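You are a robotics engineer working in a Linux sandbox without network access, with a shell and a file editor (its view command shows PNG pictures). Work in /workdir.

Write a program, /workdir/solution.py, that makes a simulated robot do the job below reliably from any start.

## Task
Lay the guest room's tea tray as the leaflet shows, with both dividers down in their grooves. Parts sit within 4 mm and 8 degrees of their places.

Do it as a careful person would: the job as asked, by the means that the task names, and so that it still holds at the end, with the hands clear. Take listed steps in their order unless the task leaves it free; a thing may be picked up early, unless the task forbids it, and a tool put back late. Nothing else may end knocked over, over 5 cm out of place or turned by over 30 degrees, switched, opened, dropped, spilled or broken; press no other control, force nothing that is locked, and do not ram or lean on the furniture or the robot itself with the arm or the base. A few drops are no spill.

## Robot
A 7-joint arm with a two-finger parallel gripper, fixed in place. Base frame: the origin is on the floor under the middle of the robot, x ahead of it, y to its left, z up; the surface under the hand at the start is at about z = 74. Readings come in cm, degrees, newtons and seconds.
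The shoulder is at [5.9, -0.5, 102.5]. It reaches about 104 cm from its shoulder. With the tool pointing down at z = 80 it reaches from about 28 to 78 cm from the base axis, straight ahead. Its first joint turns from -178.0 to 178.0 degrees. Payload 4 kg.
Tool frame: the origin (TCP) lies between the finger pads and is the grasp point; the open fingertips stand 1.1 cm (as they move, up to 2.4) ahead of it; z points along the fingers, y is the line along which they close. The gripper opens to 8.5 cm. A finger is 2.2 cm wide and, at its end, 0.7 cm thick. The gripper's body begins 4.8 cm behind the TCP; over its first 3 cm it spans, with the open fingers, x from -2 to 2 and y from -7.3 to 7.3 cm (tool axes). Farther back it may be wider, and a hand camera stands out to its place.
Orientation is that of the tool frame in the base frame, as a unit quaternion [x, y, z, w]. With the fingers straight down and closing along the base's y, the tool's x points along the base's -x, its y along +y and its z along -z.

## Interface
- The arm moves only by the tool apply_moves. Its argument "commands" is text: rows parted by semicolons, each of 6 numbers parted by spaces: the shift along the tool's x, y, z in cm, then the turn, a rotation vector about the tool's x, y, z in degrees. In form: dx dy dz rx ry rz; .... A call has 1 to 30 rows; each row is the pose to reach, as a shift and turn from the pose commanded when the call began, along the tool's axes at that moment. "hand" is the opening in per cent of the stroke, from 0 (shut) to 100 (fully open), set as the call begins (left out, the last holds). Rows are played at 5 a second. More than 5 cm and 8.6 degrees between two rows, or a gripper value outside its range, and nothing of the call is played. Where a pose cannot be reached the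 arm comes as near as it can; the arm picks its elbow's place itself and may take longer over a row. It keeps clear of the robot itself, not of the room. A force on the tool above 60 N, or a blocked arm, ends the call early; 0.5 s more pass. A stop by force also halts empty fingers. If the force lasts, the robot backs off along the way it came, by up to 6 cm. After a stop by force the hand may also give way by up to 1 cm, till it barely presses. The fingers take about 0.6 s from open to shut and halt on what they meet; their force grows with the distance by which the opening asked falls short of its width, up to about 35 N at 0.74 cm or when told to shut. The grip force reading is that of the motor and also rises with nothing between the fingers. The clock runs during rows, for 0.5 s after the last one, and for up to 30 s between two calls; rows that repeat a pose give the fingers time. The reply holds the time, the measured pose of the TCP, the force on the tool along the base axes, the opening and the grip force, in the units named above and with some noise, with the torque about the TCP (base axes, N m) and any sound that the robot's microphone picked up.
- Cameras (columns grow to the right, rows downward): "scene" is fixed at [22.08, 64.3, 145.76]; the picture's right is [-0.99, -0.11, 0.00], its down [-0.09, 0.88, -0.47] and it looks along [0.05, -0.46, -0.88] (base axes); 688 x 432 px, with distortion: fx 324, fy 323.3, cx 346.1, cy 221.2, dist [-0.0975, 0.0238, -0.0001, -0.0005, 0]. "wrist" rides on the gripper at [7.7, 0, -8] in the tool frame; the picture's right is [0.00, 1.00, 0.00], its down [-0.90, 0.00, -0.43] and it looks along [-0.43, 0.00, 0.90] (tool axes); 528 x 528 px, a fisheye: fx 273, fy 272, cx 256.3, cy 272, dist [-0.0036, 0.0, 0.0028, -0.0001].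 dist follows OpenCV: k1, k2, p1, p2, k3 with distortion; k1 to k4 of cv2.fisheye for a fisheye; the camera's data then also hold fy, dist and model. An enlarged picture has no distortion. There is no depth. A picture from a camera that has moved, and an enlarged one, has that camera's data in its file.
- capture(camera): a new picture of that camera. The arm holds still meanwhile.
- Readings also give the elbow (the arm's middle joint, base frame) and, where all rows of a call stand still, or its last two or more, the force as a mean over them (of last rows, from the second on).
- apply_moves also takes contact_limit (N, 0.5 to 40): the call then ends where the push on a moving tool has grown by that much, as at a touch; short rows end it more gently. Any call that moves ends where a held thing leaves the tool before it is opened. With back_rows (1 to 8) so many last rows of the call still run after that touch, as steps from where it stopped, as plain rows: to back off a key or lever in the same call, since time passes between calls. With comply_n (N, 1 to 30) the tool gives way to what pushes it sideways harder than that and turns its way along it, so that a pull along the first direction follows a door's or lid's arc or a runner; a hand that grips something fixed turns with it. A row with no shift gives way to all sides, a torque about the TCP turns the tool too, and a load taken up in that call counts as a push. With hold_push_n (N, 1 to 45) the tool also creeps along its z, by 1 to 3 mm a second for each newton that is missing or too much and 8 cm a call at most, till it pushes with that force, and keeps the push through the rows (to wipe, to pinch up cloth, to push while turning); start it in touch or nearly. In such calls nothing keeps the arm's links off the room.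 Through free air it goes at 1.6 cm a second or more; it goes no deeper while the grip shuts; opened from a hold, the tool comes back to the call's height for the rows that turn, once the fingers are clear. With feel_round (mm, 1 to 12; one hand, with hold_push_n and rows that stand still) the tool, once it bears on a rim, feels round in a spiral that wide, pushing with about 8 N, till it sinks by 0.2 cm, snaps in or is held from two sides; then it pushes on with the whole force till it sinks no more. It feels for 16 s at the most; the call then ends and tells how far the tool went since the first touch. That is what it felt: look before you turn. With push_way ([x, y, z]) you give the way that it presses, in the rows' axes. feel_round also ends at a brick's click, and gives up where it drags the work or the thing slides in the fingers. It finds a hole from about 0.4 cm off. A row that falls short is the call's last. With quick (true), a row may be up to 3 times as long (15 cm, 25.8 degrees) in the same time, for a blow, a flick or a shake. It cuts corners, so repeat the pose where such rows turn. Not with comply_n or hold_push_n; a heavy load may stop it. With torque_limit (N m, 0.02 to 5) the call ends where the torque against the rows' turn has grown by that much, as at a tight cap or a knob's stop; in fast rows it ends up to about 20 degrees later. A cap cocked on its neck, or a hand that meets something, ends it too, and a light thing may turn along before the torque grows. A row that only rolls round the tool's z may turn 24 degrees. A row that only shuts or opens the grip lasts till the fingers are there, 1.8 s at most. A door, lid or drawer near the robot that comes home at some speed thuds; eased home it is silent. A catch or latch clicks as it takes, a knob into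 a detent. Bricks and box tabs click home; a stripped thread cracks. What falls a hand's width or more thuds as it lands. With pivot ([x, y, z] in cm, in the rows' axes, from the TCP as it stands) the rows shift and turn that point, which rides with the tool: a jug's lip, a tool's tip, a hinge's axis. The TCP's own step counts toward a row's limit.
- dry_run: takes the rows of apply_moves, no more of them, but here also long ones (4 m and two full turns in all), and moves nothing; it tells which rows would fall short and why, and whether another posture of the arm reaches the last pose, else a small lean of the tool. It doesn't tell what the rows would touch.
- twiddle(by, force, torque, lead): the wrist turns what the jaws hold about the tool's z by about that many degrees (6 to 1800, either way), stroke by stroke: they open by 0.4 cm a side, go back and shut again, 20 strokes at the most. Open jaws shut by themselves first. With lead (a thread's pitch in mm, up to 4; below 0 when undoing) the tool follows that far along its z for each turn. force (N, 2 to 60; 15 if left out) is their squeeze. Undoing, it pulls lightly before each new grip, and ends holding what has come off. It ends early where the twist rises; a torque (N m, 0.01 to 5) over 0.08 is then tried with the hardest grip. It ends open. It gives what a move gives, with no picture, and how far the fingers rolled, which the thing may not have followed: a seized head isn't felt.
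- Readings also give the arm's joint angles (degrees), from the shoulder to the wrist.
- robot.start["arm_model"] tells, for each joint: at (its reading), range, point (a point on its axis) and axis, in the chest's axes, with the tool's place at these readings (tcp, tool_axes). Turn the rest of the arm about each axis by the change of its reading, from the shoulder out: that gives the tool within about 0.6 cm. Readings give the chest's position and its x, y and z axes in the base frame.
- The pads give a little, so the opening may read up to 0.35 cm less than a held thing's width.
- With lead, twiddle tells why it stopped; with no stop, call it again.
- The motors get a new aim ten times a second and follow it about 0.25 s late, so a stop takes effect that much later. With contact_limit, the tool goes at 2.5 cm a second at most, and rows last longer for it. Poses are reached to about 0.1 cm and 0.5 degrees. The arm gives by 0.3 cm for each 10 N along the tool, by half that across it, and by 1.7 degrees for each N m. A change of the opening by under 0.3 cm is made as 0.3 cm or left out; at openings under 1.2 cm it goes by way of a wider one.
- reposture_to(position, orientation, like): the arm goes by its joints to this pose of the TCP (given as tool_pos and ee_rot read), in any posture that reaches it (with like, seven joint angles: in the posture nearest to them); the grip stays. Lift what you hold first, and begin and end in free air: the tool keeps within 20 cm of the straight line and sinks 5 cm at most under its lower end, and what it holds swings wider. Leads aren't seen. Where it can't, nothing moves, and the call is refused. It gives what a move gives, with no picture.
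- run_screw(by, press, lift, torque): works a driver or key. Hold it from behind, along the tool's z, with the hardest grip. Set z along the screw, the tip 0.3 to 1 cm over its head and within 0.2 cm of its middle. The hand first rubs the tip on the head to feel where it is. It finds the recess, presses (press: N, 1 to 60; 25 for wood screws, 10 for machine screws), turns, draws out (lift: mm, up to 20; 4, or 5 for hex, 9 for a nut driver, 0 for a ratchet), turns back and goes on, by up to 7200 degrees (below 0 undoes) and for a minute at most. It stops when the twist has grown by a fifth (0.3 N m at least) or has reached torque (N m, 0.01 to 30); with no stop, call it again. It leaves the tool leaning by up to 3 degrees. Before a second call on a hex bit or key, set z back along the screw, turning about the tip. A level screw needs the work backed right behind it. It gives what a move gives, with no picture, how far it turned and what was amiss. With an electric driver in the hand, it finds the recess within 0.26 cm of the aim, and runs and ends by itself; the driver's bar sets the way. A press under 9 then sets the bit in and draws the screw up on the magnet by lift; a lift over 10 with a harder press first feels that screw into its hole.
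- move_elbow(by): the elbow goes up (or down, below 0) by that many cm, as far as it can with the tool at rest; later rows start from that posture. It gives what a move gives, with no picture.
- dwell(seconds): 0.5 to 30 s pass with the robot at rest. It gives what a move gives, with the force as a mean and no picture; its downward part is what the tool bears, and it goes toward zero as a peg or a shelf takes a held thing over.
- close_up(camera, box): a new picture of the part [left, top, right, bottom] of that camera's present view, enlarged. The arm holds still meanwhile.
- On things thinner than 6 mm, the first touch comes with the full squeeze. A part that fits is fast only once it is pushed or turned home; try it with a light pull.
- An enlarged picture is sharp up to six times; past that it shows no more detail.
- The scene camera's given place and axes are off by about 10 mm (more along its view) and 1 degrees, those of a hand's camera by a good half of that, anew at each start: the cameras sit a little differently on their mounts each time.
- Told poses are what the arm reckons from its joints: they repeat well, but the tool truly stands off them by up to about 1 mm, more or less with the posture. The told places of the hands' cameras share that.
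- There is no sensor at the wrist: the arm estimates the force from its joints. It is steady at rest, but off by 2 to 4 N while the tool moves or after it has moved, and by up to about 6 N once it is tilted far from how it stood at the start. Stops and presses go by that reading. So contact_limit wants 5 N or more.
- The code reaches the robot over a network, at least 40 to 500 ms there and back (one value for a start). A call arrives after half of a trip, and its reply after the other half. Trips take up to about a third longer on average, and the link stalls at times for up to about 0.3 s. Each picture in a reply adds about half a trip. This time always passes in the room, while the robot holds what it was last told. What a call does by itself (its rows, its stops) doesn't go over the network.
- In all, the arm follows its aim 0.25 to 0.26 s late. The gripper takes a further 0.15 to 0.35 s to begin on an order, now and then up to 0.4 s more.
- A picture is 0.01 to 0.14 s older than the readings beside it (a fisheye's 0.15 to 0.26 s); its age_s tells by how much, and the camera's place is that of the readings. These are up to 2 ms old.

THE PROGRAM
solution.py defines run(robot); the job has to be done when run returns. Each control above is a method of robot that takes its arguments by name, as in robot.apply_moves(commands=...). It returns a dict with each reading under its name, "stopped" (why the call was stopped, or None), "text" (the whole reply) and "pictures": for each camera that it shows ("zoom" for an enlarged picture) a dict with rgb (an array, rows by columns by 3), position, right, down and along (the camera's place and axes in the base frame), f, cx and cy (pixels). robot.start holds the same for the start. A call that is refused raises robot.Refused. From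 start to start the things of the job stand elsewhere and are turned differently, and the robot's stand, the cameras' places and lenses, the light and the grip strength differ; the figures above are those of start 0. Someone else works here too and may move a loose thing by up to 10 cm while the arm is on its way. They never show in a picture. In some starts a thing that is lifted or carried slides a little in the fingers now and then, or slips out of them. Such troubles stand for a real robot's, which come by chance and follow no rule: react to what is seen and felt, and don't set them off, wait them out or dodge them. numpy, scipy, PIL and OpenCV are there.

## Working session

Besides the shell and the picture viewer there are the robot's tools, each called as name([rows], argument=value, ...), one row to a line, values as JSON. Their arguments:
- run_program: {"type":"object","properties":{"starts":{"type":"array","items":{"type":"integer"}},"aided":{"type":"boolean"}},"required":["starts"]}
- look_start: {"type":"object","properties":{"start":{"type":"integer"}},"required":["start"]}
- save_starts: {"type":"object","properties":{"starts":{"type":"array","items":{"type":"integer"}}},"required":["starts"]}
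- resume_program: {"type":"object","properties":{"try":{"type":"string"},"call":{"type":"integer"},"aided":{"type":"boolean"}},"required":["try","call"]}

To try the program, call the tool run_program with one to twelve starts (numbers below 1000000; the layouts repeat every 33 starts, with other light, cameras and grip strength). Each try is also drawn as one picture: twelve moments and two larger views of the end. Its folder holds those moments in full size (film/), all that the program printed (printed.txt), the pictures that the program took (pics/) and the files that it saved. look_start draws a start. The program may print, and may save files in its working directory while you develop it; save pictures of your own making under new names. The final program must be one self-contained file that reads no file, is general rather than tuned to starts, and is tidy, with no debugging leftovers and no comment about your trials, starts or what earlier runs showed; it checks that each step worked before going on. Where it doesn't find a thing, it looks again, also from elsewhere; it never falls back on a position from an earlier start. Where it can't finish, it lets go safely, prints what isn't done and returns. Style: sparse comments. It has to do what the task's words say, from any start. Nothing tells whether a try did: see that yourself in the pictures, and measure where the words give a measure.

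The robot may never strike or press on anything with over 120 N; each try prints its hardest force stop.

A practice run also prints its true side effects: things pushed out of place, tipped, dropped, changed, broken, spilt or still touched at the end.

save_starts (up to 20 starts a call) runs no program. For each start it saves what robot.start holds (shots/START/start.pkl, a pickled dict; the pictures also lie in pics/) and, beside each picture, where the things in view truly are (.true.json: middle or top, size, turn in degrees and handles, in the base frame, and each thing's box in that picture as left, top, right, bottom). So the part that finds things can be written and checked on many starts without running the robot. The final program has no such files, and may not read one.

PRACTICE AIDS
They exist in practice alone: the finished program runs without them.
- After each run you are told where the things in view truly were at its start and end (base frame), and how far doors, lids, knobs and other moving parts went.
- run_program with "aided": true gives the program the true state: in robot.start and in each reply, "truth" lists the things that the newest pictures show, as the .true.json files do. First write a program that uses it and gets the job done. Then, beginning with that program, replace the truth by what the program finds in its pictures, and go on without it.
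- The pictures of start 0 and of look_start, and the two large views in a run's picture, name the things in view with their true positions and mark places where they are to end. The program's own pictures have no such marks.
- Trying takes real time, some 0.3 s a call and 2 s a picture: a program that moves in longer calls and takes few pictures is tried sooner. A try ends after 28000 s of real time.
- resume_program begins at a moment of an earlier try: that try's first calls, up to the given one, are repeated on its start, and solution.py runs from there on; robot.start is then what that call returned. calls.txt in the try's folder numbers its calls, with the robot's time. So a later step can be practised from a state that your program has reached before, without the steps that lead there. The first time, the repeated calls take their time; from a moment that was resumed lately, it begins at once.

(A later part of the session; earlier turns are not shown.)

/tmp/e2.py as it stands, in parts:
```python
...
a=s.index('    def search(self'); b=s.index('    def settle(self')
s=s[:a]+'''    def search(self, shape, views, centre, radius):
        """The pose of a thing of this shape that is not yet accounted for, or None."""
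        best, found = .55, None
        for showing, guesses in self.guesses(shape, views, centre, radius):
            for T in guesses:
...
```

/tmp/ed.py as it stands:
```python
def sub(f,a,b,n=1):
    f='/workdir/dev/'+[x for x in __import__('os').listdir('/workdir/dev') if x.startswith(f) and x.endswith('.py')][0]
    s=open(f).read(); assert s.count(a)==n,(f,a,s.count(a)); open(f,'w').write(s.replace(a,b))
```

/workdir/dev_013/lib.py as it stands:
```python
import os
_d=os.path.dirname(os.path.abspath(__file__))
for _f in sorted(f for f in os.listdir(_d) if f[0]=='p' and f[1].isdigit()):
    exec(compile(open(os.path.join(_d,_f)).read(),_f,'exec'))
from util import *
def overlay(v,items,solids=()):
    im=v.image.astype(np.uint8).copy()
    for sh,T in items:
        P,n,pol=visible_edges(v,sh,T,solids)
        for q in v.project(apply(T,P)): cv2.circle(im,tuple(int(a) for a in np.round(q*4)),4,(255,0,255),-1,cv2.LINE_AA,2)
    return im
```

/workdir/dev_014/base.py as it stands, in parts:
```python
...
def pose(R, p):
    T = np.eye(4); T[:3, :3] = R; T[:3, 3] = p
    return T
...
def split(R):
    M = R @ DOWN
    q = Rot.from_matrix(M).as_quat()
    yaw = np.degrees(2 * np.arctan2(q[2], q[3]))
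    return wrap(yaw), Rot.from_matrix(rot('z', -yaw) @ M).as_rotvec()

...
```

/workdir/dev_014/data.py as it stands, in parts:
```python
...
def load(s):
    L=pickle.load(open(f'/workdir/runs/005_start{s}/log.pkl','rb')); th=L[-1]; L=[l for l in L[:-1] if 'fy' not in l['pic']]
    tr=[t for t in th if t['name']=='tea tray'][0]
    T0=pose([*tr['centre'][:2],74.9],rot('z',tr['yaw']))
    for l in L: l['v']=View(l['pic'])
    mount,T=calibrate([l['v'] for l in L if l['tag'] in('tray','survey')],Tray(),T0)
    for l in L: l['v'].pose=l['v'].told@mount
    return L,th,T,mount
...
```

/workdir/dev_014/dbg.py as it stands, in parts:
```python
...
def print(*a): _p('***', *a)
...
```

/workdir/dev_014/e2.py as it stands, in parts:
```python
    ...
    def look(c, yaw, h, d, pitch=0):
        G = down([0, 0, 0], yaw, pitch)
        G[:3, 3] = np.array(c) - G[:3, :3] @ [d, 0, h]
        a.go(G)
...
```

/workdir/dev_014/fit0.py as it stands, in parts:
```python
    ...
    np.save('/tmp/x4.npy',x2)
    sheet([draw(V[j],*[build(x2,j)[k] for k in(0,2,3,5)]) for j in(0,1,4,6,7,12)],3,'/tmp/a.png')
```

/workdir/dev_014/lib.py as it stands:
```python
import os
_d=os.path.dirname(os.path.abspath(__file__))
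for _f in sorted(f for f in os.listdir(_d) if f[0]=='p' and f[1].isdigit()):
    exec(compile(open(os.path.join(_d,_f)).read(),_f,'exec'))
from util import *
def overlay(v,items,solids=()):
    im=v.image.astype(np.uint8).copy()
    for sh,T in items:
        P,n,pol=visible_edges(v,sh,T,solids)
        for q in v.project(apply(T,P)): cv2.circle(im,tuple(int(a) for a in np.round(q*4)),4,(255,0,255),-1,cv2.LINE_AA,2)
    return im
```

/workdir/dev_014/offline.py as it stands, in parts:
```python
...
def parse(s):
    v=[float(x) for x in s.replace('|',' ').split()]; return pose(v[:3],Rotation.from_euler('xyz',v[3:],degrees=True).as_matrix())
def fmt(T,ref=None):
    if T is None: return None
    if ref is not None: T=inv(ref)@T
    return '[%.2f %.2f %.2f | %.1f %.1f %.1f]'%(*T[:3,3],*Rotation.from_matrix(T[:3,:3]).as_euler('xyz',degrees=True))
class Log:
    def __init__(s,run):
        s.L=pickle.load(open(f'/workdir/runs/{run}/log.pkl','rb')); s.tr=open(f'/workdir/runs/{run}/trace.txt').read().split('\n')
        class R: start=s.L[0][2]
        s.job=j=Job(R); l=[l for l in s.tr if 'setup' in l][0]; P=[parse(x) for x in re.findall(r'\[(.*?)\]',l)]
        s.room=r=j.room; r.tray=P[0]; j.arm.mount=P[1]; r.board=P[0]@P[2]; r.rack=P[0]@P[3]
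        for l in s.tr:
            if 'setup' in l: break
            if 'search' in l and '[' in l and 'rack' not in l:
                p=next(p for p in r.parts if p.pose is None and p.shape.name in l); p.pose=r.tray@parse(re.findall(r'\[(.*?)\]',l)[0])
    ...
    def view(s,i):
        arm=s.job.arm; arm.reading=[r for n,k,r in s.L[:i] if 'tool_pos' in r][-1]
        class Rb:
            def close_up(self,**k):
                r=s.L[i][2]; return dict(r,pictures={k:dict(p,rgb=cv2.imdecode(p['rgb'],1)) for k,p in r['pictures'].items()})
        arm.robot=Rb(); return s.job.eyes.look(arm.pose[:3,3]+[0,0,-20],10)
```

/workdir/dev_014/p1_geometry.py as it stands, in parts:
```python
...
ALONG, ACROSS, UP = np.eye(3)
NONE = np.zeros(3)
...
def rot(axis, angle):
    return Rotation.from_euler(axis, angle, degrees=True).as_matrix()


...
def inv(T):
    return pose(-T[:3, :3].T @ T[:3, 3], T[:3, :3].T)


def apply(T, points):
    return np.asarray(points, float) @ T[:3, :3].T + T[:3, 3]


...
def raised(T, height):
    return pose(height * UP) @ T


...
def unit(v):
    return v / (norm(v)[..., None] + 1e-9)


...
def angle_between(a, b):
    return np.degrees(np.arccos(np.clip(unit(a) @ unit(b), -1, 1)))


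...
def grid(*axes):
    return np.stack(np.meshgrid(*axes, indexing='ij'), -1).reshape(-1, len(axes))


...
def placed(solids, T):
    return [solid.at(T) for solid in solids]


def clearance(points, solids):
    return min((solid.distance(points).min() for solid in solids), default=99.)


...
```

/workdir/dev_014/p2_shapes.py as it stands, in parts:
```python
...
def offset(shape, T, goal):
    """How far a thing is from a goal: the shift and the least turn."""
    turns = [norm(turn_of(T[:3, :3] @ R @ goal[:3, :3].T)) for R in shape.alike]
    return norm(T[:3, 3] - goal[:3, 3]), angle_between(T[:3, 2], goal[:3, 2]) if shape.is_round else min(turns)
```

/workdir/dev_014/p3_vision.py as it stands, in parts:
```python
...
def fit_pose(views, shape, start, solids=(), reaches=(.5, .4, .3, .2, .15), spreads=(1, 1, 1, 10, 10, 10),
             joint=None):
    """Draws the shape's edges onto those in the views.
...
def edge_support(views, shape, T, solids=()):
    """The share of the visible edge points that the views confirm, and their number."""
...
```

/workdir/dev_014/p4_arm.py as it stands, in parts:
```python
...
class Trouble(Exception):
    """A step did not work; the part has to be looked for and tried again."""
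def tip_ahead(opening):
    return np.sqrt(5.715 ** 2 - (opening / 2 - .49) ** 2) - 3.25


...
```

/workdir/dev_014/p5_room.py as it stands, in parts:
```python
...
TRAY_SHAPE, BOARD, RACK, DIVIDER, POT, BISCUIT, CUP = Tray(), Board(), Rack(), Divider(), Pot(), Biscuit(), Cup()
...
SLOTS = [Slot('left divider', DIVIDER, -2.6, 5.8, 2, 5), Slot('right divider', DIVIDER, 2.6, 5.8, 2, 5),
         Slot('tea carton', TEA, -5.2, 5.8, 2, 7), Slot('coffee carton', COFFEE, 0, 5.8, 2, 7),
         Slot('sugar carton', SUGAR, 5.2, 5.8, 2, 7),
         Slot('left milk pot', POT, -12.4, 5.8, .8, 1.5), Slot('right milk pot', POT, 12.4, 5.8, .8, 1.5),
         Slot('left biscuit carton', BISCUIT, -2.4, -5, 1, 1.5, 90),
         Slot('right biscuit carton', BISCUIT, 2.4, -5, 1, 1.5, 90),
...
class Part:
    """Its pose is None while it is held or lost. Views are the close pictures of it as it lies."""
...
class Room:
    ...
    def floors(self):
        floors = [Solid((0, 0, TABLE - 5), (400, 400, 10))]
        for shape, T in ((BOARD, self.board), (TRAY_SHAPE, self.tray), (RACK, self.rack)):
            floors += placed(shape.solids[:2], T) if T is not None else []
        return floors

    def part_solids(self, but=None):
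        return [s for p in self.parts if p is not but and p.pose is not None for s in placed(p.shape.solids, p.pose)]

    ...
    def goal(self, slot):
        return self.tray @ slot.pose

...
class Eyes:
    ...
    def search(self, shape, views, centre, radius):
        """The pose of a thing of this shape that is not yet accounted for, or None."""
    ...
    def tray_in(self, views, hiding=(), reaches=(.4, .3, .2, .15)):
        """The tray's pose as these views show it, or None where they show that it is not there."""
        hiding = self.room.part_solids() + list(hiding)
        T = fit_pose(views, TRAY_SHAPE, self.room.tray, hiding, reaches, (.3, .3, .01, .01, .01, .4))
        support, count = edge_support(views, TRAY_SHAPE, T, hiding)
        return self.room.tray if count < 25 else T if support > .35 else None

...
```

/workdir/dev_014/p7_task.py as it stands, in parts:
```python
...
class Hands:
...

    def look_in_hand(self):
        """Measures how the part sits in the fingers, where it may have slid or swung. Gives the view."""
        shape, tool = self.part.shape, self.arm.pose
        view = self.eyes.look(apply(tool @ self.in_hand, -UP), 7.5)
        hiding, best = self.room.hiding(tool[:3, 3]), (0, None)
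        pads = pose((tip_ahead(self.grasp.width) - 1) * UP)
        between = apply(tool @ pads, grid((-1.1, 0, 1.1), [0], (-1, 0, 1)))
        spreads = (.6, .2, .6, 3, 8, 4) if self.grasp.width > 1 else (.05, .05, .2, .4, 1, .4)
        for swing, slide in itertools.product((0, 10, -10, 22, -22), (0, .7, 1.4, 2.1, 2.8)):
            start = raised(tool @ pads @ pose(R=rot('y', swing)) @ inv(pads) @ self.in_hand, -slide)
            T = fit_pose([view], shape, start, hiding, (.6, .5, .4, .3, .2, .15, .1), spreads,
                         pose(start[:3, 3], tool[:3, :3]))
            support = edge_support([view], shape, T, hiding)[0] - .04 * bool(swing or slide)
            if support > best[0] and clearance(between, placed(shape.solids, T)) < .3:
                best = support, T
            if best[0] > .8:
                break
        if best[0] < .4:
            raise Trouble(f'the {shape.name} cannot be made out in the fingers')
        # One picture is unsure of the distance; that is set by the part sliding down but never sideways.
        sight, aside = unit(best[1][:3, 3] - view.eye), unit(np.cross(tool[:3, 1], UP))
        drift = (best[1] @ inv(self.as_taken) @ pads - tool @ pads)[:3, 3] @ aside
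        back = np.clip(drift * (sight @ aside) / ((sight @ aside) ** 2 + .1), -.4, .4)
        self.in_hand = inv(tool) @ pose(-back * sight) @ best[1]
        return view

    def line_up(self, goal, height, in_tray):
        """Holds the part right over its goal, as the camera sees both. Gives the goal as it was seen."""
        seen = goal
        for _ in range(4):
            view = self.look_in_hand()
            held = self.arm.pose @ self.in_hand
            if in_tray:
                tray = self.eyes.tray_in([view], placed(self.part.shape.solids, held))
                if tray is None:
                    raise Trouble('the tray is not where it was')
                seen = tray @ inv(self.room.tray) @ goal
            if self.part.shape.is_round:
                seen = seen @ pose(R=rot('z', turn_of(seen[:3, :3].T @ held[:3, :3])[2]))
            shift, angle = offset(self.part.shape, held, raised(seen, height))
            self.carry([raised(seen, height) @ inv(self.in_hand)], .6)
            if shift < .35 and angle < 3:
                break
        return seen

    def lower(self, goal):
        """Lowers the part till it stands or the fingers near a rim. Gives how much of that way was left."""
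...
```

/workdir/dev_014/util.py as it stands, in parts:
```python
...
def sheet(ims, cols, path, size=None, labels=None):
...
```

```bash
cd /workdir/dev; cat > /tmp/g1.py <<'E'
import sys; sys.path.insert(0,'/tmp')
from ed import sub
sub('p2',"(rot('x', 90) @ rot('z', -25), 360), (rot('x', 90) @ rot('z', 205), 360)]","(rot('x', 90) @ rot('z', -21), 360), (rot('x', 90) @ rot('z', 201), 360)]")
sub('p2',"for a in range(-60, 61, 15) for z, bite, cost in ((1.7, 1.6, 0), (2.2, 1.2, 12))]",
 "for a in range(-60, 61, 15) for z, bite, cost in ((1.7, 1.6, 0), (2.2, 1.2, 12), (2.4, .8, 30))]")
sub('p5',"""        if score < .9 or colours < .25 or clearance(T[None, :3, 3], room.part_solids()) < .3:
            return 0""","""        middle = T[None, :3, 3]
        if score < .9 or colours < .25 or clearance(middle, room.part_solids()) < .3 or clearance(middle, room.floors()[4:]) < .05:
            return 0""")
sub('p5',"abs(T[2, 0]) > .9 and clearance(T[None, :3, 3], room.floors()[4:]) < .8","abs(T[2, 0]) > .9 and clearance(middle, room.floors()[4:]) < .8")
sub('p5','''    def tray_in(self, views, hiding=(), reaches=(.4, .3, .2, .15)):
        """The tray's pose as these views show it, or None where they show that it is not there."""
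        hiding = self.room.part_solids() + list(hiding)
        T = fit_pose(views, TRAY_SHAPE, self.room.tray, hiding, reaches, (.3, .3, .01, .01, .01, .4))
''','''    def tray_in(self, views, held=(), reaches=(.4, .3, .2, .15)):
        """The tray's pose as these views show it, or None where they show that it is not there.

        Past a held part it is measured from the hand, which may stand off a little in any way.
        """
        hiding = self.room.part_solids() + list(held)
        freedom = ((.1, .1, .1, .3, .3, .3), self.arm.pose) if held else ((.3, .3, .01, .01, .01, .4), None)
        T = fit_pose(views, TRAY_SHAPE, self.room.tray, hiding, reaches, *freedom)
''')
sub('p6',"""        return 40 * max(1.2 - room, 0) + 100 * max(.2 - above, 0) + .2 * max(twist - 100, 0) + 120 * failures""",
"""        glancing = max(angle_between((T @ arm.camera)[:3, 2], -UP) - 55, 0)
        return 40 * max(1.2 - room, 0) + 100 * max(.2 - above, 0) + .2 * max(twist - 100, 0) + 120 * failures + 2 * glancing""")
sub('p7',"""        for aside in (0, 0, .2, -.2):
            seen = self.line_up(goal, height, in_tray)
            if self.lower(seen @ pose(aside * ACROSS)) < .55 or not in_tray:""","""        for aside in (NONE, NONE, ALONG, -ALONG, ACROSS, -ACROSS):
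            seen = self.line_up(goal, height, in_tray)
            if self.lower(seen @ pose(.2 * aside)) < .55 or not in_tray:""")
sub('p7',"""        spreads = (.6, .2, .6, 3, 8, 4) if self.grasp.width > 1 else (.05, .05, .2, .4, 1, .4)
        for swing, slide in itertools.product((0, 10, -10, 22, -22), (0, .7, 1.4, 2.1, 2.8)):
            start = raised(tool @ pads @ pose(R=rot('y', swing)) @ inv(pads) @ self.in_hand, -slide)
            T = fit_pose([view], shape, start, hiding, (.6, .5, .4, .3, .2, .15, .1), spreads,
                         pose(start[:3, 3], tool[:3, :3]))
            support = edge_support([view], shape, T, hiding)[0] - .04 * bool(swing or slide)
            if support > best[0] and clearance(between, placed(shape.solids, T)) < .3:
                best = support, T
            if best[0] > .8:
                break
""","""        loose = (.6, .2, .6, 3, 8, 4) if self.grasp.width > 1 else (.05, .05, .2, .4, 1, .4)
        unturned, reaches = np.minimum(loose, (.6, .1, .6, .05, .05, .05)), (.6, .5, .4, .3, .2, .15, .1)
        for swing, slide in itertools.product((0, 10, -10, 22, -22), (0, .7, 1.4, 2.1, 2.8)):
            swung = tool @ pads @ pose(R=rot('y', swing)) @ inv(pads) @ self.in_hand
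            for start, spreads, skip in [(swung, loose, 0)] + [(tool @ self.as_taken, unturned, k) for k in (0, 3) if not swing]:
                start = raised(start, -slide)
                T = fit_pose([view], shape, start, hiding, reaches[skip:], spreads, pose(start[:3, 3], tool[:3, :3]))
                support = edge_support([view], shape, T, hiding)[0] - .04 * bool(swing or slide) + .04 * (spreads is unturned)
                if support > best[0] and clearance(between, placed(shape.solids, T)) < .3:
                    best = support, T
            if best[0] > .83:
                break
""")
E
python3 /tmp/g1.py
cat > /tmp/ih4.py <<'E'
import sys; sys.path.insert(0,'/workdir/dev')
from offline import *
import glob,os,types
SH={s.shape.name.split()[0]:s.shape for s in SLOTS}
for run in sys.argv[1:]:
    g=Log(run); last=None; h=g.job.hands
    for p in g.room.parts: p.pose=None
    for l in g.tr:
        w=l.split()
        if len(w)<4 or not w[0].isdigit(): continue
        k=int(w[0])
        if w[2]=='plan' and w[3]!='none': width=float(re.search(r' w ([\d.]+)',l).group(1))
        if w[2]=='refit' and '[' in l: last=(w[3],g.room.tray@parse(re.findall(r'\[(.*?)\]',l)[0]))
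        if w[2]=='INSPECT' and 'OK' in l:
            s=next(s for s in SLOTS if s.name in l); g.room.parts[SLOTS.index(s)].pose=g.room.goal(s)
        if w[2]=='picked':
            g.job.arm.reading=g.L[k][2]; H=inv(g.job.arm.pose)@last[1]; rel=parse(re.findall(r'\[(.*?)\]',l)[0])
            if last[0] in('divider',): H[1,3]=0
            G=rel@inv(H); h.part=Part(SH[last[0]]); h.grasp=types.SimpleNamespace(width=width,pose=G); h.as_taken=h.in_hand=H
        if w[2]=='inhand':
            v=g.view(k); old=parse(re.findall(r'\[(.*?)\]',l)[0]); t=time.time()
            try: h.look_in_hand()
            except Trouble as e: print(run,k,e); continue
            new=G@h.in_hand; d=offset(h.part.shape,new,old)
            print(run[:3]+run[9:],k,last[0],fmt(old),fmt(new),'%.2f %.1f'%d,'%.1fs'%(time.time()-t),flush=True)
E
(python3 /tmp/ih4.py 010_start{4,6,8,12,13} 012_start{0,1,3} > /tmp/o1.txt &  python3 /tmp/ih4.py 012_start{10,11,14,15} 014_start{39,45} > /tmp/o2.txt; wait); cat /tmp/o1.txt /tmp/o2.txt | wc -l;  cat /tmp/o1.txt /tmp/o2.txt | awk '$(NF-2)>0.12 || $(NF-1)>2.5 || NF<15' | grep -v '01439.*divider' | cut -c1-150
```

```text
238
0104 27 divider [-0.13 -0.00 0.00 | 0.5 1.9 -0.5] [-0.23 -0.02 -0.11 | 0.1 -0.1 -0.2] 0.15 2.1 0.1s
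0104 46 divider [-0.21 0.02 0.03 | 0.4 2.9 -0.2] [-0.13 0.01 0.13 | 0.4 2.8 -0.3] 0.13 0.1 0.1s
0104 65 tea [-0.13 -0.03 -0.23 | 0.5 -0.6 0.1] [-0.05 -0.12 -0.08 | 0.2 -0.1 -0.2] 0.20 0.6 0.1s
0104 84 coffee [-0.13 -0.02 -0.28 | 0.7 -0.4 0.8] [-0.07 -0.07 -0.16 | 0.4 0.2 0.2] 0.14 0.9 0.1s
0104 103 sugar [0.11 0.01 -2.57 | -0.2 -1.0 0.4] [0.04 -0.02 -2.44 | -0.2 -1.0 0.5] 0.15 0.1 0.3s
0104 105 sugar [0.15 0.02 -2.54 | -0.2 -1.0 0.5] [0.07 -0.00 -2.38 | -0.2 -1.0 0.6] 0.18 0.1 0.1s
0104 167 biscuit [-0.16 -0.07 -0.15 | -0.5 1.3 0.7] [-0.05 -0.06 -0.00 | -0.5 1.3 0.7] 0.18 0.1 0.1s
0104 186 biscuit [0.05 -0.14 -0.19 | -0.9 -0.6 0.8] [0.00 -0.04 -0.06 | -0.0 -0.1 0.1] 0.17 1.2 0.1s
0104 188 biscuit [0.04 -0.16 -0.17 | -0.9 -0.4 0.7] [-0.01 -0.05 -0.02 | -0.0 -0.1 0.1] 0.19 1.1 0.1s
0104 207 cup [-0.06 0.02 0.01 | 0.4 -0.5 -2.4] [-0.00 0.03 -0.06 | 0.1 -0.2 0.2] 0.09 2.6 1.1s
0106 67 tea [0.05 0.03 -0.13 | 0.4 0.7 0.1] [-0.05 0.05 0.07 | 0.4 0.1 0.2] 0.23 0.6 0.1s
0106 106 sugar [0.06 -0.00 -0.09 | -0.8 0.5 -0.0] [-0.01 0.06 0.01 | -0.7 0.5 0.1] 0.14 0.1 0.1s
0106 179 biscuit [-0.22 -0.04 -0.27 | -0.1 1.7 0.2] [-0.11 -0.06 -0.12 | -0.1 1.7 0.2] 0.19 0.1 0.1s
0106 256 cup [0.02 -0.01 -0.02 | -0.2 0.6 -0.1] [0.00 -0.13 0.02 | -0.2 -0.2 -0.1] 0.13 0.8 0.1s
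0108 84 coffee [-0.19 0.03 -0.43 | -0.1 -0.5 -0.2] [-0.09 0.05 -0.32 | -0.1 -0.6 -0.2] 0.15 0.1 0.1s
0108 86 coffee [-0.19 0.01 -0.48 | 0.0 -0.6 -0.1] [-0.08 0.04 -0.36 | 0.0 -0.7 -0.2] 0.17 0.1 0.1s
0108 163 biscuit [-0.19 -0.01 -0.29 | -0.5 2.0 0.4] [-0.00 -0.01 -0.11 | -0.4 1.9 0.4] 0.26 0.2 0.1s
0108 182 biscuit [-0.10 0.00 -0.20 | -0.1 1.5 -0.0] [-0.01 -0.02 -0.10 | 0.4 1.5 -0.6] 0.13 0.8 0.1s
0108 202 biscuit [-0.02 -0.12 -0.66 | -0.5 -0.3 0.2] [-0.04 -0.00 -0.53 | 0.2 -0.2 0.3] 0.17 0.7 0.1s
0108 204 biscuit [0.00 -0.14 -0.67 | -0.6 -0.1 -0.1] [-0.02 -0.01 -0.52 | 0.2 -0.2 0.3] 0.20 0.9 0.1s
0108 223 cup [-0.09 -0.01 0.18 | 0.1 -2.2 -0.0] [-0.01 -0.08 -0.17 | 0.5 -0.3 0.1] 0.37 1.9 1.1s
0108 243 cup [0.07 0.03 0.11 | -0.5 0.2 0.6] [-0.08 -0.00 -0.03 | 0.1 -0.2 0.0] 0.21 0.9 1.1s
01012 84 coffee [-0.08 -0.00 -0.10 | 0.0 -0.7 0.4] [-0.03 0.02 0.05 | 0.1 -0.1 0.3] 0.16 0.6 0.1s
01012 103 sugar [0.13 -0.03 -0.13 | -0.0 1.0 -0.1] [0.02 -0.07 0.04 | -0.0 0.3 -0.1] 0.21 0.7 0.1s
01012 172 biscuit [-0.18 0.04 -0.27 | 0.1 1.3 0.2] [-0.02 0.01 -0.06 | 0.3 1.3 -0.1] 0.26 0.4 0.1s
01012 191 biscuit [-0.26 0.04 -0.28 | -0.9 1.6 -0.3] [-0.14 0.05 -0.11 | -0.8 1.7 -0.2] 0.21 0.1 0.1s
01012 211 biscuit [0.03 0.10 -0.26 | 0.3 0.2 0.3] [0.04 0.00 -0.15 | 0.3 0.1 0.0] 0.15 0.3 0.1s
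01012 213 biscuit [0.05 0.16 -0.29 | 0.1 1.2 1.4] [0.02 0.01 -0.12 | 0.3 0.1 0.0] 0.23 1.8 0.1s
01013 27 divider [0.23 -0.03 -0.04 | 0.0 -0.1 -0.3] [0.04 -0.04 0.15 | -0.1 -0.0 -0.0] 0.27 0.3 0.7s
01013 31 divider [0.20 -0.05 -0.07 | 1.1 -0.1 0.9] [0.03 -0.01 0.09 | -0.1 -0.0 -0.0] 0.24 1.5 0.7s
01013 70 tea [-0.12 0.04 0.04 | -1.0 -0.3 0.1] [-0.03 0.13 0.17 | -0.3 -0.0 -0.0] 0.18 0.8 0.1s
01013 108 sugar [0.07 -0.03 -0.11 | -0.0 0.9 -0.2] [-0.02 -0.10 -0.01 | -0.4 0.4 -0.1] 0.15 0.6 0.1s
01013 239 cup [-0.05 -0.03 0.22 | -2.1 -1.7 2.3] [-0.04 -0.04 -0.14 | -0.3 -0.0 0.1] 0.36 3.3 1.1s
0123 48 divider [-0.02 -0.00 0.24 | 1.9 2.8 -1.5] [-0.38 -0.03 -0.17 | -0.1 0.2 0.0] 0.54 3.6 0.1s
0123 199 biscuit [-0.02 0.02 -0.07 | -0.6 1.4 0.0] [-0.01 0.15 -0.03 | -0.4 0.4 0.1] 0.13 1.0 0.1s
01210 218 cup [-0.08 0.10 -0.08 | 1.4 3.1 -2.7] [0.05 0.03 0.04 | 0.1 0.4 0.3] 0.19 4.3 1.0s
01210 220 cup [-0.35 0.26 -0.42 | 3.8 8.5 -3.8] [0.05 0.05 -0.01 | 0.1 0.4 0.3] 0.61 9.9 1.1s
01210 222 cup [-0.39 0.23 -0.38 | 3.7 8.8 -3.8] [0.03 0.02 0.01 | 0.1 0.4 0.3] 0.61 10.1 1.1s
01215 27 divider [0.17 -0.07 -0.08 | 0.2 2.1 0.2] [0.03 0.03 0.04 | -0.2 0.1 -0.0] 0.21 2.0 0.1s
01439 460 sugar [0.02 -0.01 -0.33 | 1.1 -1.4 0.2] [-0.07 -0.14 -0.38 | 0.3 -0.0 0.1] 0.16 1.6 0.6s
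01445 466 cup [0.20 -0.39 -0.04 | -3.5 -2.8 -1.1] [0.03 -0.23 0.03 | 0.1 0.1 -0.1] 0.24 4.7 0.9s
01445 542 cup [0.19 -0.36 -0.08 | -4.1 -2.5 -1.1] [0.03 -0.19 -0.03 | 0.1 0.0 -0.4] 0.24 5.0 0.8s
```

```bash
cd /workdir/dev; grep divider /tmp/o1.txt /tmp/o2.txt | cut -d: -f2 | grep -v 01439 | cut -c1-120; cat > /tmp/ih5.py <<'E'
import sys; sys.path.insert(0,'/workdir/dev')
from offline import *
D=sum((pickle.load(open(f'/tmp/ih_{i}.pkl','rb')) for i in range(6)),[])
ims=[]
for run,k,v,tool,H,width,cost,l,tray in D:
    if (run,k) in (('012_start3',48),('010_start4',27),('010_start4',46)):
        v.image=v.image.astype(np.float32); start=tool@H
        print(run,k,edge_support([v],DIVIDER,start,[]))
        for sp in ((.6,.2,.6,3,8,4),(.6,.1,.6,.05,.05,.05)):
          for skip in (0,3):
            T=fit_pose([v],DIVIDER,start,[],(.6,.5,.4,.3,.2,.15,.1)[skip:],sp,pose(start[:3,3],tool[:3,:3])); print('  ',fmt(T,start),edge_support([v],DIVIDER,T,[]))
        ims+=[v.image[150:650,150:650],overlay(v,[(DIVIDER,start)])[150:650,150:650],overlay(v,[(DIVIDER,T)])[150:650,150:650]]
print(v.image.shape)
sheet(ims,3,'/tmp/a.png',560)
E
python3 /tmp/ih5.py
```

```text
0104 27 divider [-0.13 -0.00 0.00 | 0.5 1.9 -0.5] [-0.23 -0.02 -0.11 | 0.1 -0.1 -0.2] 0.15 2.1 0.1s
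0104 46 divider [-0.21 0.02 0.03 | 0.4 2.9 -0.2] [-0.13 0.01 0.13 | 0.4 2.8 -0.3] 0.13 0.1 0.1s
0106 29 divider [0.02 0.00 -0.10 | -0.1 -0.5 0.1] [0.08 -0.01 -0.04 | -0.2 -0.5 0.1] 0.08 0.1 0.1s
0106 48 divider [-0.10 -0.01 -0.05 | 0.5 0.2 -0.4] [-0.07 -0.01 -0.04 | 0.1 0.3 -0.1] 0.03 0.5 0.1s
0108 27 divider [-0.06 0.01 -0.18 | 0.1 0.3 0.5] [0.00 0.01 -0.15 | 0.3 0.3 0.0] 0.07 0.5 0.1s
0108 46 divider [0.10 -0.01 -0.04 | 0.3 -0.7 0.7] [0.07 -0.03 -0.00 | 0.2 -0.1 0.3] 0.05 0.7 0.1s
01012 27 divider [-0.06 0.01 -0.17 | -0.2 -0.2 0.1] [-0.06 0.02 -0.15 | -0.0 -0.3 0.1] 0.02 0.2 0.1s
01012 46 divider [-0.00 -0.04 -0.10 | -0.3 0.2 0.0] [0.00 -0.02 -0.06 | -0.1 0.3 0.0] 0.05 0.2 0.1s
01013 27 divider [0.23 -0.03 -0.04 | 0.0 -0.1 -0.3] [0.04 -0.04 0.15 | -0.1 -0.0 -0.0] 0.27 0.3 0.7s
01013 31 divider [0.20 -0.05 -0.07 | 1.1 -0.1 0.9] [0.03 -0.01 0.09 | -0.1 -0.0 -0.0] 0.24 1.5 0.7s
01013 50 divider [0.05 0.01 -0.19 | -0.1 0.2 -0.0] [0.05 0.02 -0.26 | 0.1 0.0 -0.1] 0.07 0.3 0.1s
0120 27 divider [0.03 0.02 -0.06 | -0.1 -0.1 -0.0] [0.03 0.02 -0.05 | -0.0 -0.0 -0.0] 0.01 0.1 0.1s
0120 46 divider [0.00 0.00 -0.01 | 0.0 -0.1 0.0] [0.00 0.01 0.00 | 0.1 0.1 0.2] 0.01 0.3 0.1s
0121 27 divider [0.00 -0.01 -0.07 | 0.5 0.1 0.3] [0.01 -0.01 -0.06 | 0.3 0.3 -0.2] 0.01 0.6 0.1s
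0121 46 divider [-0.01 -0.03 -0.12 | 0.0 0.0 0.3] [-0.02 -0.02 -0.11 | 0.0 0.1 -0.2] 0.01 0.5 0.1s
0123 27 divider [0.09 0.00 0.06 | 0.0 -0.6 0.2] [0.09 -0.02 0.08 | 0.0 -0.2 -0.1] 0.02 0.5 0.1s
0123 46 divider [-0.03 0.04 0.27 | 1.4 3.0 -1.2] [-0.03 0.04 0.27 | 1.3 2.9 -1.2] 0.00 0.1 0.1s
0123 48 divider [-0.02 -0.00 0.24 | 1.9 2.8 -1.5] [-0.38 -0.03 -0.17 | -0.1 0.2 0.0] 0.54 3.6 0.1s
01210 27 divider [-0.04 -0.02 -0.06 | -0.1 0.0 -0.2] [-0.05 -0.02 -0.09 | -0.0 0.0 -0.0] 0.03 0.2 0.1s
01210 46 divider [0.03 0.04 -0.00 | -0.5 -0.3 -0.6] [0.03 0.02 -0.01 | 0.1 0.1 -0.3] 0.02 0.8 0.1s
01211 27 divider [-0.05 0.01 -0.05 | 0.1 -0.1 0.4] [-0.05 -0.01 -0.06 | 0.2 -0.2 0.3] 0.02 0.2 0.1s
01211 46 divider [-0.03 -0.06 0.06 | 0.5 -1.5 -0.0] [-0.00 0.01 0.07 | 0.0 0.4 0.0] 0.07 2.0 0.1s
01211 50 divider [-0.10 0.03 0.16 | 1.1 2.6 -1.2] [-0.09 0.00 0.16 | 0.8 3.4 -1.0] 0.03 0.9 0.1s
01211 52 divider [-0.09 0.02 0.20 | 0.7 3.4 -1.2] [-0.09 0.01 0.20 | 0.7 3.4 -1.3] 0.01 0.1 0.1s
01214 27 divider [-0.06 0.02 -0.09 | -0.2 -0.4 -0.1] [-0.05 0.03 -0.09 | -0.3 -0.1 -0.1] 0.01 0.3 0.1s
01214 46 divider [0.02 -0.04 -0.16 | -0.1 -0.2 0.1] [0.03 -0.04 -0.16 | -0.0 -0.3 0.1] 0.01 0.1 0.1s
01215 27 divider [0.17 -0.07 -0.08 | 0.2 2.1 0.2] [0.03 0.03 0.04 | -0.2 0.1 -0.0] 0.21 2.0 0.1s
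01215 46 divider [0.02 0.02 0.08 | 0.0 -0.1 0.1] [0.03 0.03 0.06 | -0.1 0.3 -0.1] 0.02 0.5 0.1s
01445 46 divider [0.02 -0.01 0.06 | 0.3 -0.6 -0.0] [0.02 -0.00 0.05 | -0.3 -0.3 -0.0] 0.02 0.7 0.1s
01445 80 divider [0.03 0.02 -0.14 | -0.2 0.3 -0.5] [0.03 0.02 -0.14 | -0.0 0.2 -0.1] 0.01 0.5 0.1s
01445 123 divider [-0.08 0.01 -0.07 | 0.1 1.9 0.2] [-0.03 0.02 -0.09 | -0.4 -0.3 -0.3] 0.05 2.3 0.1s
010_start4 27 (np.float64(0.4603086555369781), 58)
   [-0.16 -0.01 0.00 | 0.4 2.0 -0.2] (np.float64(0.8427812824535571), 57)
   [-0.16 -0.00 -0.00 | 0.3 2.0 -0.2] (np.float64(0.8410940109380638), 57)
   [-0.51 -0.02 -0.43 | 0.0 0.0 -0.0] (np.float64(0.8091372063562499), 60)
   [-0.51 -0.01 -0.43 | 0.0 0.0 0.0] (np.float64(0.8146603342589535), 60)
010_start4 46 (np.float64(0.6432299423214995), 58)
   [-0.13 0.01 0.04 | 0.5 2.8 -0.3] (np.float64(0.8426741225003579), 58)
   [-0.13 0.01 0.04 | 0.6 2.8 -0.3] (np.float64(0.8578601277088547), 58)
   [-0.11 0.00 0.26 | -0.0 -0.0 -0.0] (np.float64(0.8006008480521227), 56)
   [-0.21 0.02 -0.16 | 0.0 0.0 0.0] (np.float64(0.7297602097605675), 59)
012_start3 48 (np.float64(0.5200926594140232), 57)
   [-0.23 0.02 -0.04 | 1.5 2.6 -1.2] (np.float64(0.8732254110533553), 58)
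   [-0.23 0.02 -0.04 | 1.4 2.6 -1.2] (np.float64(0.8731500360395493), 58)
   [-0.66 -0.02 -0.55 | 0.0 0.0 0.0] (np.float64(0.8332634303617313), 61)
   [-0.66 -0.02 -0.55 | 0.0 0.0 0.0] (np.float64(0.8332481343098983), 61)
(528, 528, 3)
```

View /tmp/a.png

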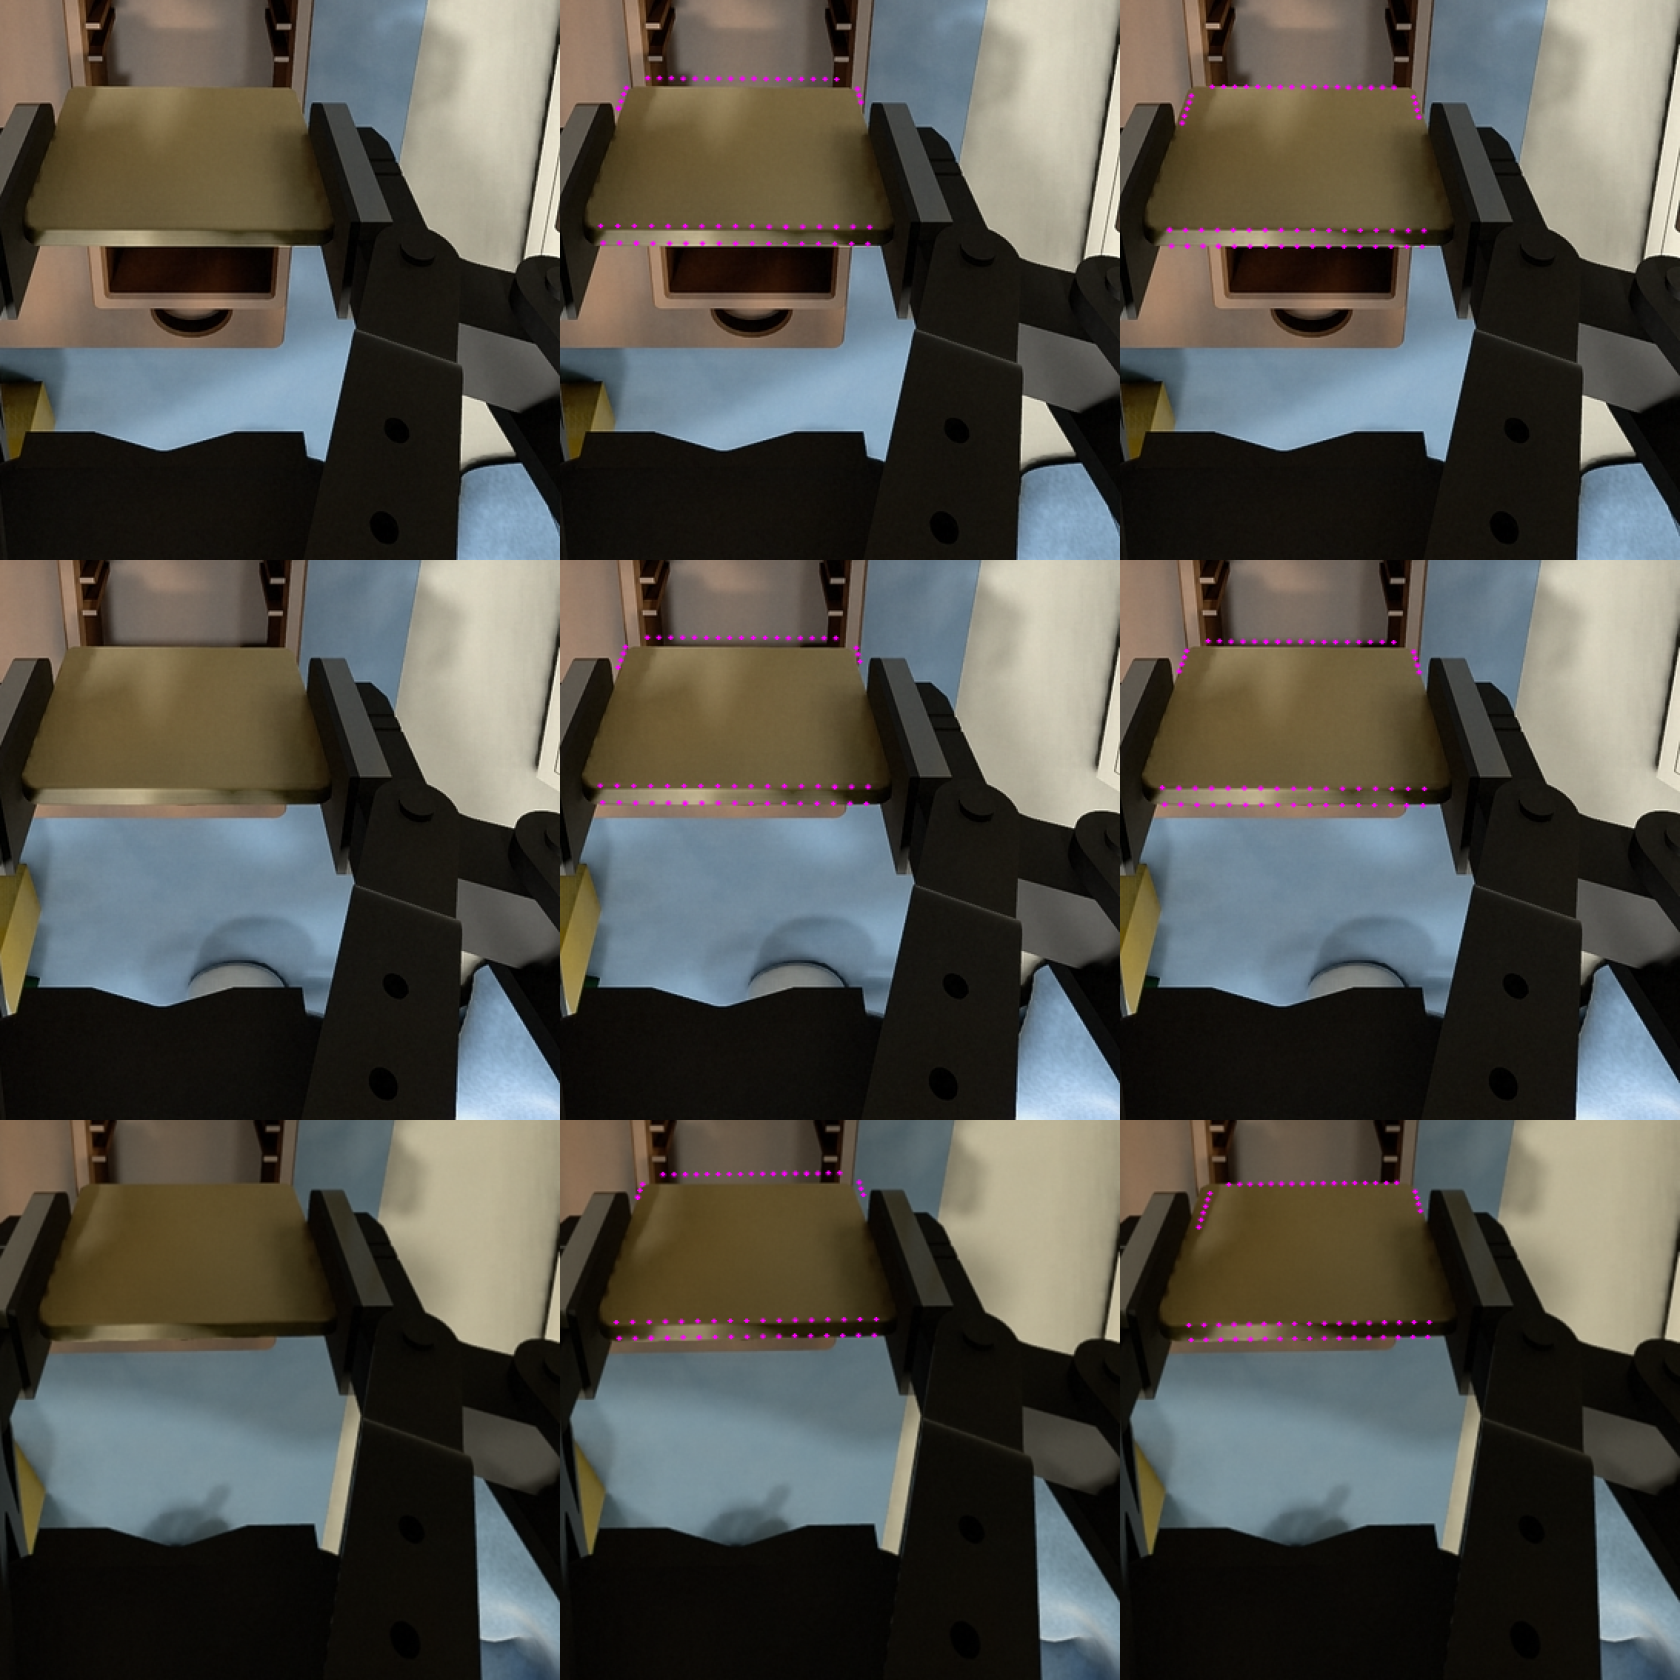

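```bash
cd /workdir/dev; python3 - <<'E'
import re
s=open('p7_task.py').read()
a=s.index("    def look_in_hand(self):"); b=s.index("    def line_up(")
new='''    def look_in_hand(self):
        """Measures how the part sits in the fingers. Gives the view.

        It may have swung or slid down, but not sideways; that sets its distance, of which one picture is unsure.
        """
        shape, tool = self.part.shape, self.arm.pose
        view = self.eyes.look(apply(tool @ self.in_hand, -UP), 7.5)
        hiding, aside = self.room.hiding(tool[:3, 3]), unit(np.cross(tool[:3, 1], UP))
        pads = pose((tip_ahead(self.grasp.width) - 1) * UP)
        between = apply(tool @ pads, grid((-1.1, 0, 1.1), [0], (-1, 0, 1)))
        loose = (.6, .2, .6, 3, 8, 4) if self.grasp.width > 1 else (.05, .05, .2, .4, 1, .4)
        unturned, reaches = np.minimum(loose, (.6, .1, .6, .05, .05, .05)), (.6, .5, .4, .3, .2, .15, .1)

        def fit(start, spreads, skip=0):
            T = fit_pose([view], shape, start, hiding, reaches[skip:], spreads, pose(start[:3, 3], tool[:3, :3]))
            drift = (T @ inv(self.as_taken) @ pads - tool @ pads)[:3, 3] @ aside
            score = edge_support([view], shape, T, hiding)[0] + .03 * (spreads is unturned) - min(abs(drift) / 4, .1)
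            return score * (clearance(between, placed(shape.solids, T)) < .3), T, drift

        best = .36, None, None
        for swing, slide in itertools.product((0, 10, -10, 22, -22), (0, .7, 1.4, 2.1, 2.8)):
            fits = [fit(raised(tool @ pads @ pose(R=rot('y', swing)) @ inv(pads) @ self.in_hand, -slide), loose)]
            fits += [fit(raised(tool @ self.as_taken, -slide), unturned, skip) for skip in (0, 3) if not swing]
            score, T, drift = max(fits, key=lambda fit: fit[0])
            best = max(best, (score - .04 * bool(swing or slide), T, drift), key=lambda fit: fit[0])
            if best[0] > .8:
                break
        _, T, drift = best
        if T is None:
            raise Trouble(f'the {shape.name} cannot be made out in the fingers')
        sight = unit(T[:3, 3] - view.eye)
        back = np.clip(drift * (sight @ aside) / ((sight @ aside) ** 2 + .1), -.4, .4)
        self.in_hand = inv(tool) @ pose(-back * sight) @ T
        return view

'''
open('p7_task.py','w').write(s[:a]+new+s[b:])
E
(python3 /tmp/ih4.py 010_start{4,6,8,12,13} 012_start{0,1,3} 014_start{37,41} > /tmp/o1.txt &  python3 /tmp/ih4.py 012_start{10,11,14,15} 014_start{38,39,45} > /tmp/o2.txt; wait); cat /tmp/o1.txt /tmp/o2.txt | wc -l;  cat /tmp/o1.txt /tmp/o2.txt | grep -v '^010' | awk '$(NF-2)>0.15 || $(NF-1)>2.5 || NF<15' | cut -c1-150 | awk '!/divider/ || /^012/ || NR%3==0'; grep -E '^010.*divider' /tmp/o1.txt
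```

```text
345
01437 290 coffee [-0.10 -0.06 -0.17 | -0.4 3.5 -0.3] [0.02 -0.05 -0.06 | 0.1 0.2 0.0] 0.17 3.4 0.7s
01210 218 cup [-0.08 0.10 -0.08 | 1.4 3.1 -2.7] [0.05 0.03 0.04 | 0.1 0.4 0.3] 0.19 4.3 1.1s
01210 220 cup [-0.35 0.26 -0.42 | 3.8 8.5 -3.8] [0.05 0.05 -0.01 | 0.1 0.4 0.3] 0.61 9.9 1.1s
01210 222 cup [-0.39 0.23 -0.38 | 3.7 8.8 -3.8] [0.03 0.02 0.01 | 0.1 0.4 0.3] 0.61 10.1 1.0s
01215 27 divider [0.17 -0.07 -0.08 | 0.2 2.1 0.2] [0.03 0.03 0.04 | -0.2 0.1 -0.0] 0.21 2.0 0.1s
01438 65 divider [-0.02 -0.03 -0.04 | 0.2 -0.3 -2.7] [-0.02 -0.04 -0.03 | -0.0 0.4 -0.1] 0.01 2.7 0.1s
01438 105 divider [0.05 -0.04 -0.22 | -0.2 -3.8 0.6] [-0.03 -0.03 -0.20 | -0.1 0.2 -0.1] 0.08 4.1 0.1s
01438 117 divider [0.09 -0.05 -0.23 | -0.0 -5.1 0.4] [-0.02 -0.04 -0.20 | -0.1 0.2 -0.1] 0.12 5.3 0.1s
01438 168 divider [0.02 -0.03 -0.04 | -0.1 -2.5 0.0] [-0.03 -0.03 -0.03 | 0.1 0.2 0.0] 0.05 2.7 0.1s
01438 219 divider [0.05 -0.05 -0.10 | -0.2 -2.6 -0.2] [-0.00 -0.04 -0.09 | -0.2 0.2 0.1] 0.05 2.8 0.1s
01438 233 divider [0.06 -0.04 -0.08 | -0.1 -2.8 0.7] [-0.00 -0.03 -0.07 | -0.2 0.2 0.1] 0.06 3.1 0.1s
01438 277 divider [0.07 -0.03 -0.19 | 0.5 -3.2 0.7] [0.01 -0.01 -0.18 | 0.1 -0.2 0.1] 0.07 3.1 0.1s
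01438 327 divider [0.04 -0.06 -0.08 | -0.5 -2.7 0.3] [-0.02 -0.06 -0.08 | -0.1 0.1 -0.1] 0.06 2.9 0.1s
01438 369 divider [0.12 -0.07 -0.19 | -0.3 -2.8 0.2] [0.06 -0.06 -0.17 | -0.3 -0.1 -0.1] 0.06 2.7 0.1s
01439 54 divider [0.09 -0.04 -0.05 | 0.2 -3.5 0.4] [0.03 -0.04 -0.06 | -0.3 0.2 0.2] 0.07 3.7 0.1s
01439 66 divider [0.11 -0.01 -0.06 | 0.3 -4.2 0.9] [0.03 -0.01 -0.08 | -0.3 0.2 0.2] 0.08 4.5 0.1s
01439 117 divider [0.07 -0.02 -0.13 | -0.6 -2.5 -0.2] [0.02 -0.02 -0.10 | -0.2 0.1 0.1] 0.06 2.6 0.1s
01439 129 divider [0.10 0.05 -0.15 | -0.7 -5.5 0.6] [0.02 0.02 -0.10 | -0.2 0.1 0.1] 0.10 5.6 0.1s
01439 205 divider [-0.11 -0.00 -0.15 | -0.1 3.9 -0.0] [0.01 -0.01 -0.13 | -0.3 0.0 -0.1] 0.13 3.9 0.1s
01439 217 divider [-0.11 0.00 -0.14 | -0.2 3.8 0.4] [0.01 -0.01 -0.12 | -0.3 0.0 -0.1] 0.12 3.8 0.1s
01439 231 divider [-0.07 -0.02 -0.10 | -0.0 2.8 0.3] [0.02 -0.03 -0.09 | -0.3 0.0 -0.1] 0.09 2.8 0.1s
01439 460 sugar [0.02 -0.01 -0.33 | 1.1 -1.4 0.2] [-0.07 -0.14 -0.38 | 0.3 -0.0 0.1] 0.16 1.6 0.6s
01445 466 cup [0.20 -0.39 -0.04 | -3.5 -2.8 -1.1] [0.03 -0.23 0.03 | 0.1 0.1 -0.1] 0.24 4.7 0.9s
01445 542 cup [0.19 -0.36 -0.08 | -4.1 -2.5 -1.1] [0.03 -0.19 -0.03 | 0.1 0.0 -0.4] 0.24 5.0 0.8s
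0104 27 divider [-0.13 -0.00 0.00 | 0.5 1.9 -0.5] [-0.02 -0.01 0.15 | 0.5 1.9 -0.4] 0.19 0.1 0.1s
0104 46 divider [-0.21 0.02 0.03 | 0.4 2.9 -0.2] [-0.13 0.01 0.13 | 0.4 2.8 -0.3] 0.13 0.1 0.1s
0106 29 divider [0.02 0.00 -0.10 | -0.1 -0.5 0.1] [0.08 -0.01 -0.04 | -0.2 -0.5 0.1] 0.08 0.1 0.1s
0106 48 divider [-0.10 -0.01 -0.05 | 0.5 0.2 -0.4] [-0.07 -0.01 -0.04 | 0.1 0.3 -0.1] 0.03 0.5 0.1s
0108 27 divider [-0.06 0.01 -0.18 | 0.1 0.3 0.5] [0.00 0.01 -0.15 | 0.3 0.3 0.0] 0.07 0.5 0.1s
0108 46 divider [0.10 -0.01 -0.04 | 0.3 -0.7 0.7] [0.07 -0.03 -0.00 | 0.2 -0.1 0.3] 0.05 0.7 0.1s
01012 27 divider [-0.06 0.01 -0.17 | -0.2 -0.2 0.1] [-0.06 0.02 -0.15 | -0.0 -0.3 0.1] 0.02 0.2 0.1s
01012 46 divider [-0.00 -0.04 -0.10 | -0.3 0.2 0.0] [0.00 -0.02 -0.06 | -0.1 0.3 0.0] 0.05 0.2 0.1s
01013 27 divider [0.23 -0.03 -0.04 | 0.0 -0.1 -0.3] [0.04 -0.04 0.15 | -0.1 -0.0 -0.0] 0.27 0.3 0.8s
01013 31 divider [0.20 -0.05 -0.07 | 1.1 -0.1 0.9] [0.03 -0.01 0.09 | -0.1 -0.0 -0.0] 0.24 1.5 0.7s
01013 50 divider [0.05 0.01 -0.19 | -0.1 0.2 -0.0] [0.05 0.02 -0.26 | 0.1 0.0 -0.1] 0.07 0.3 0.1s
```

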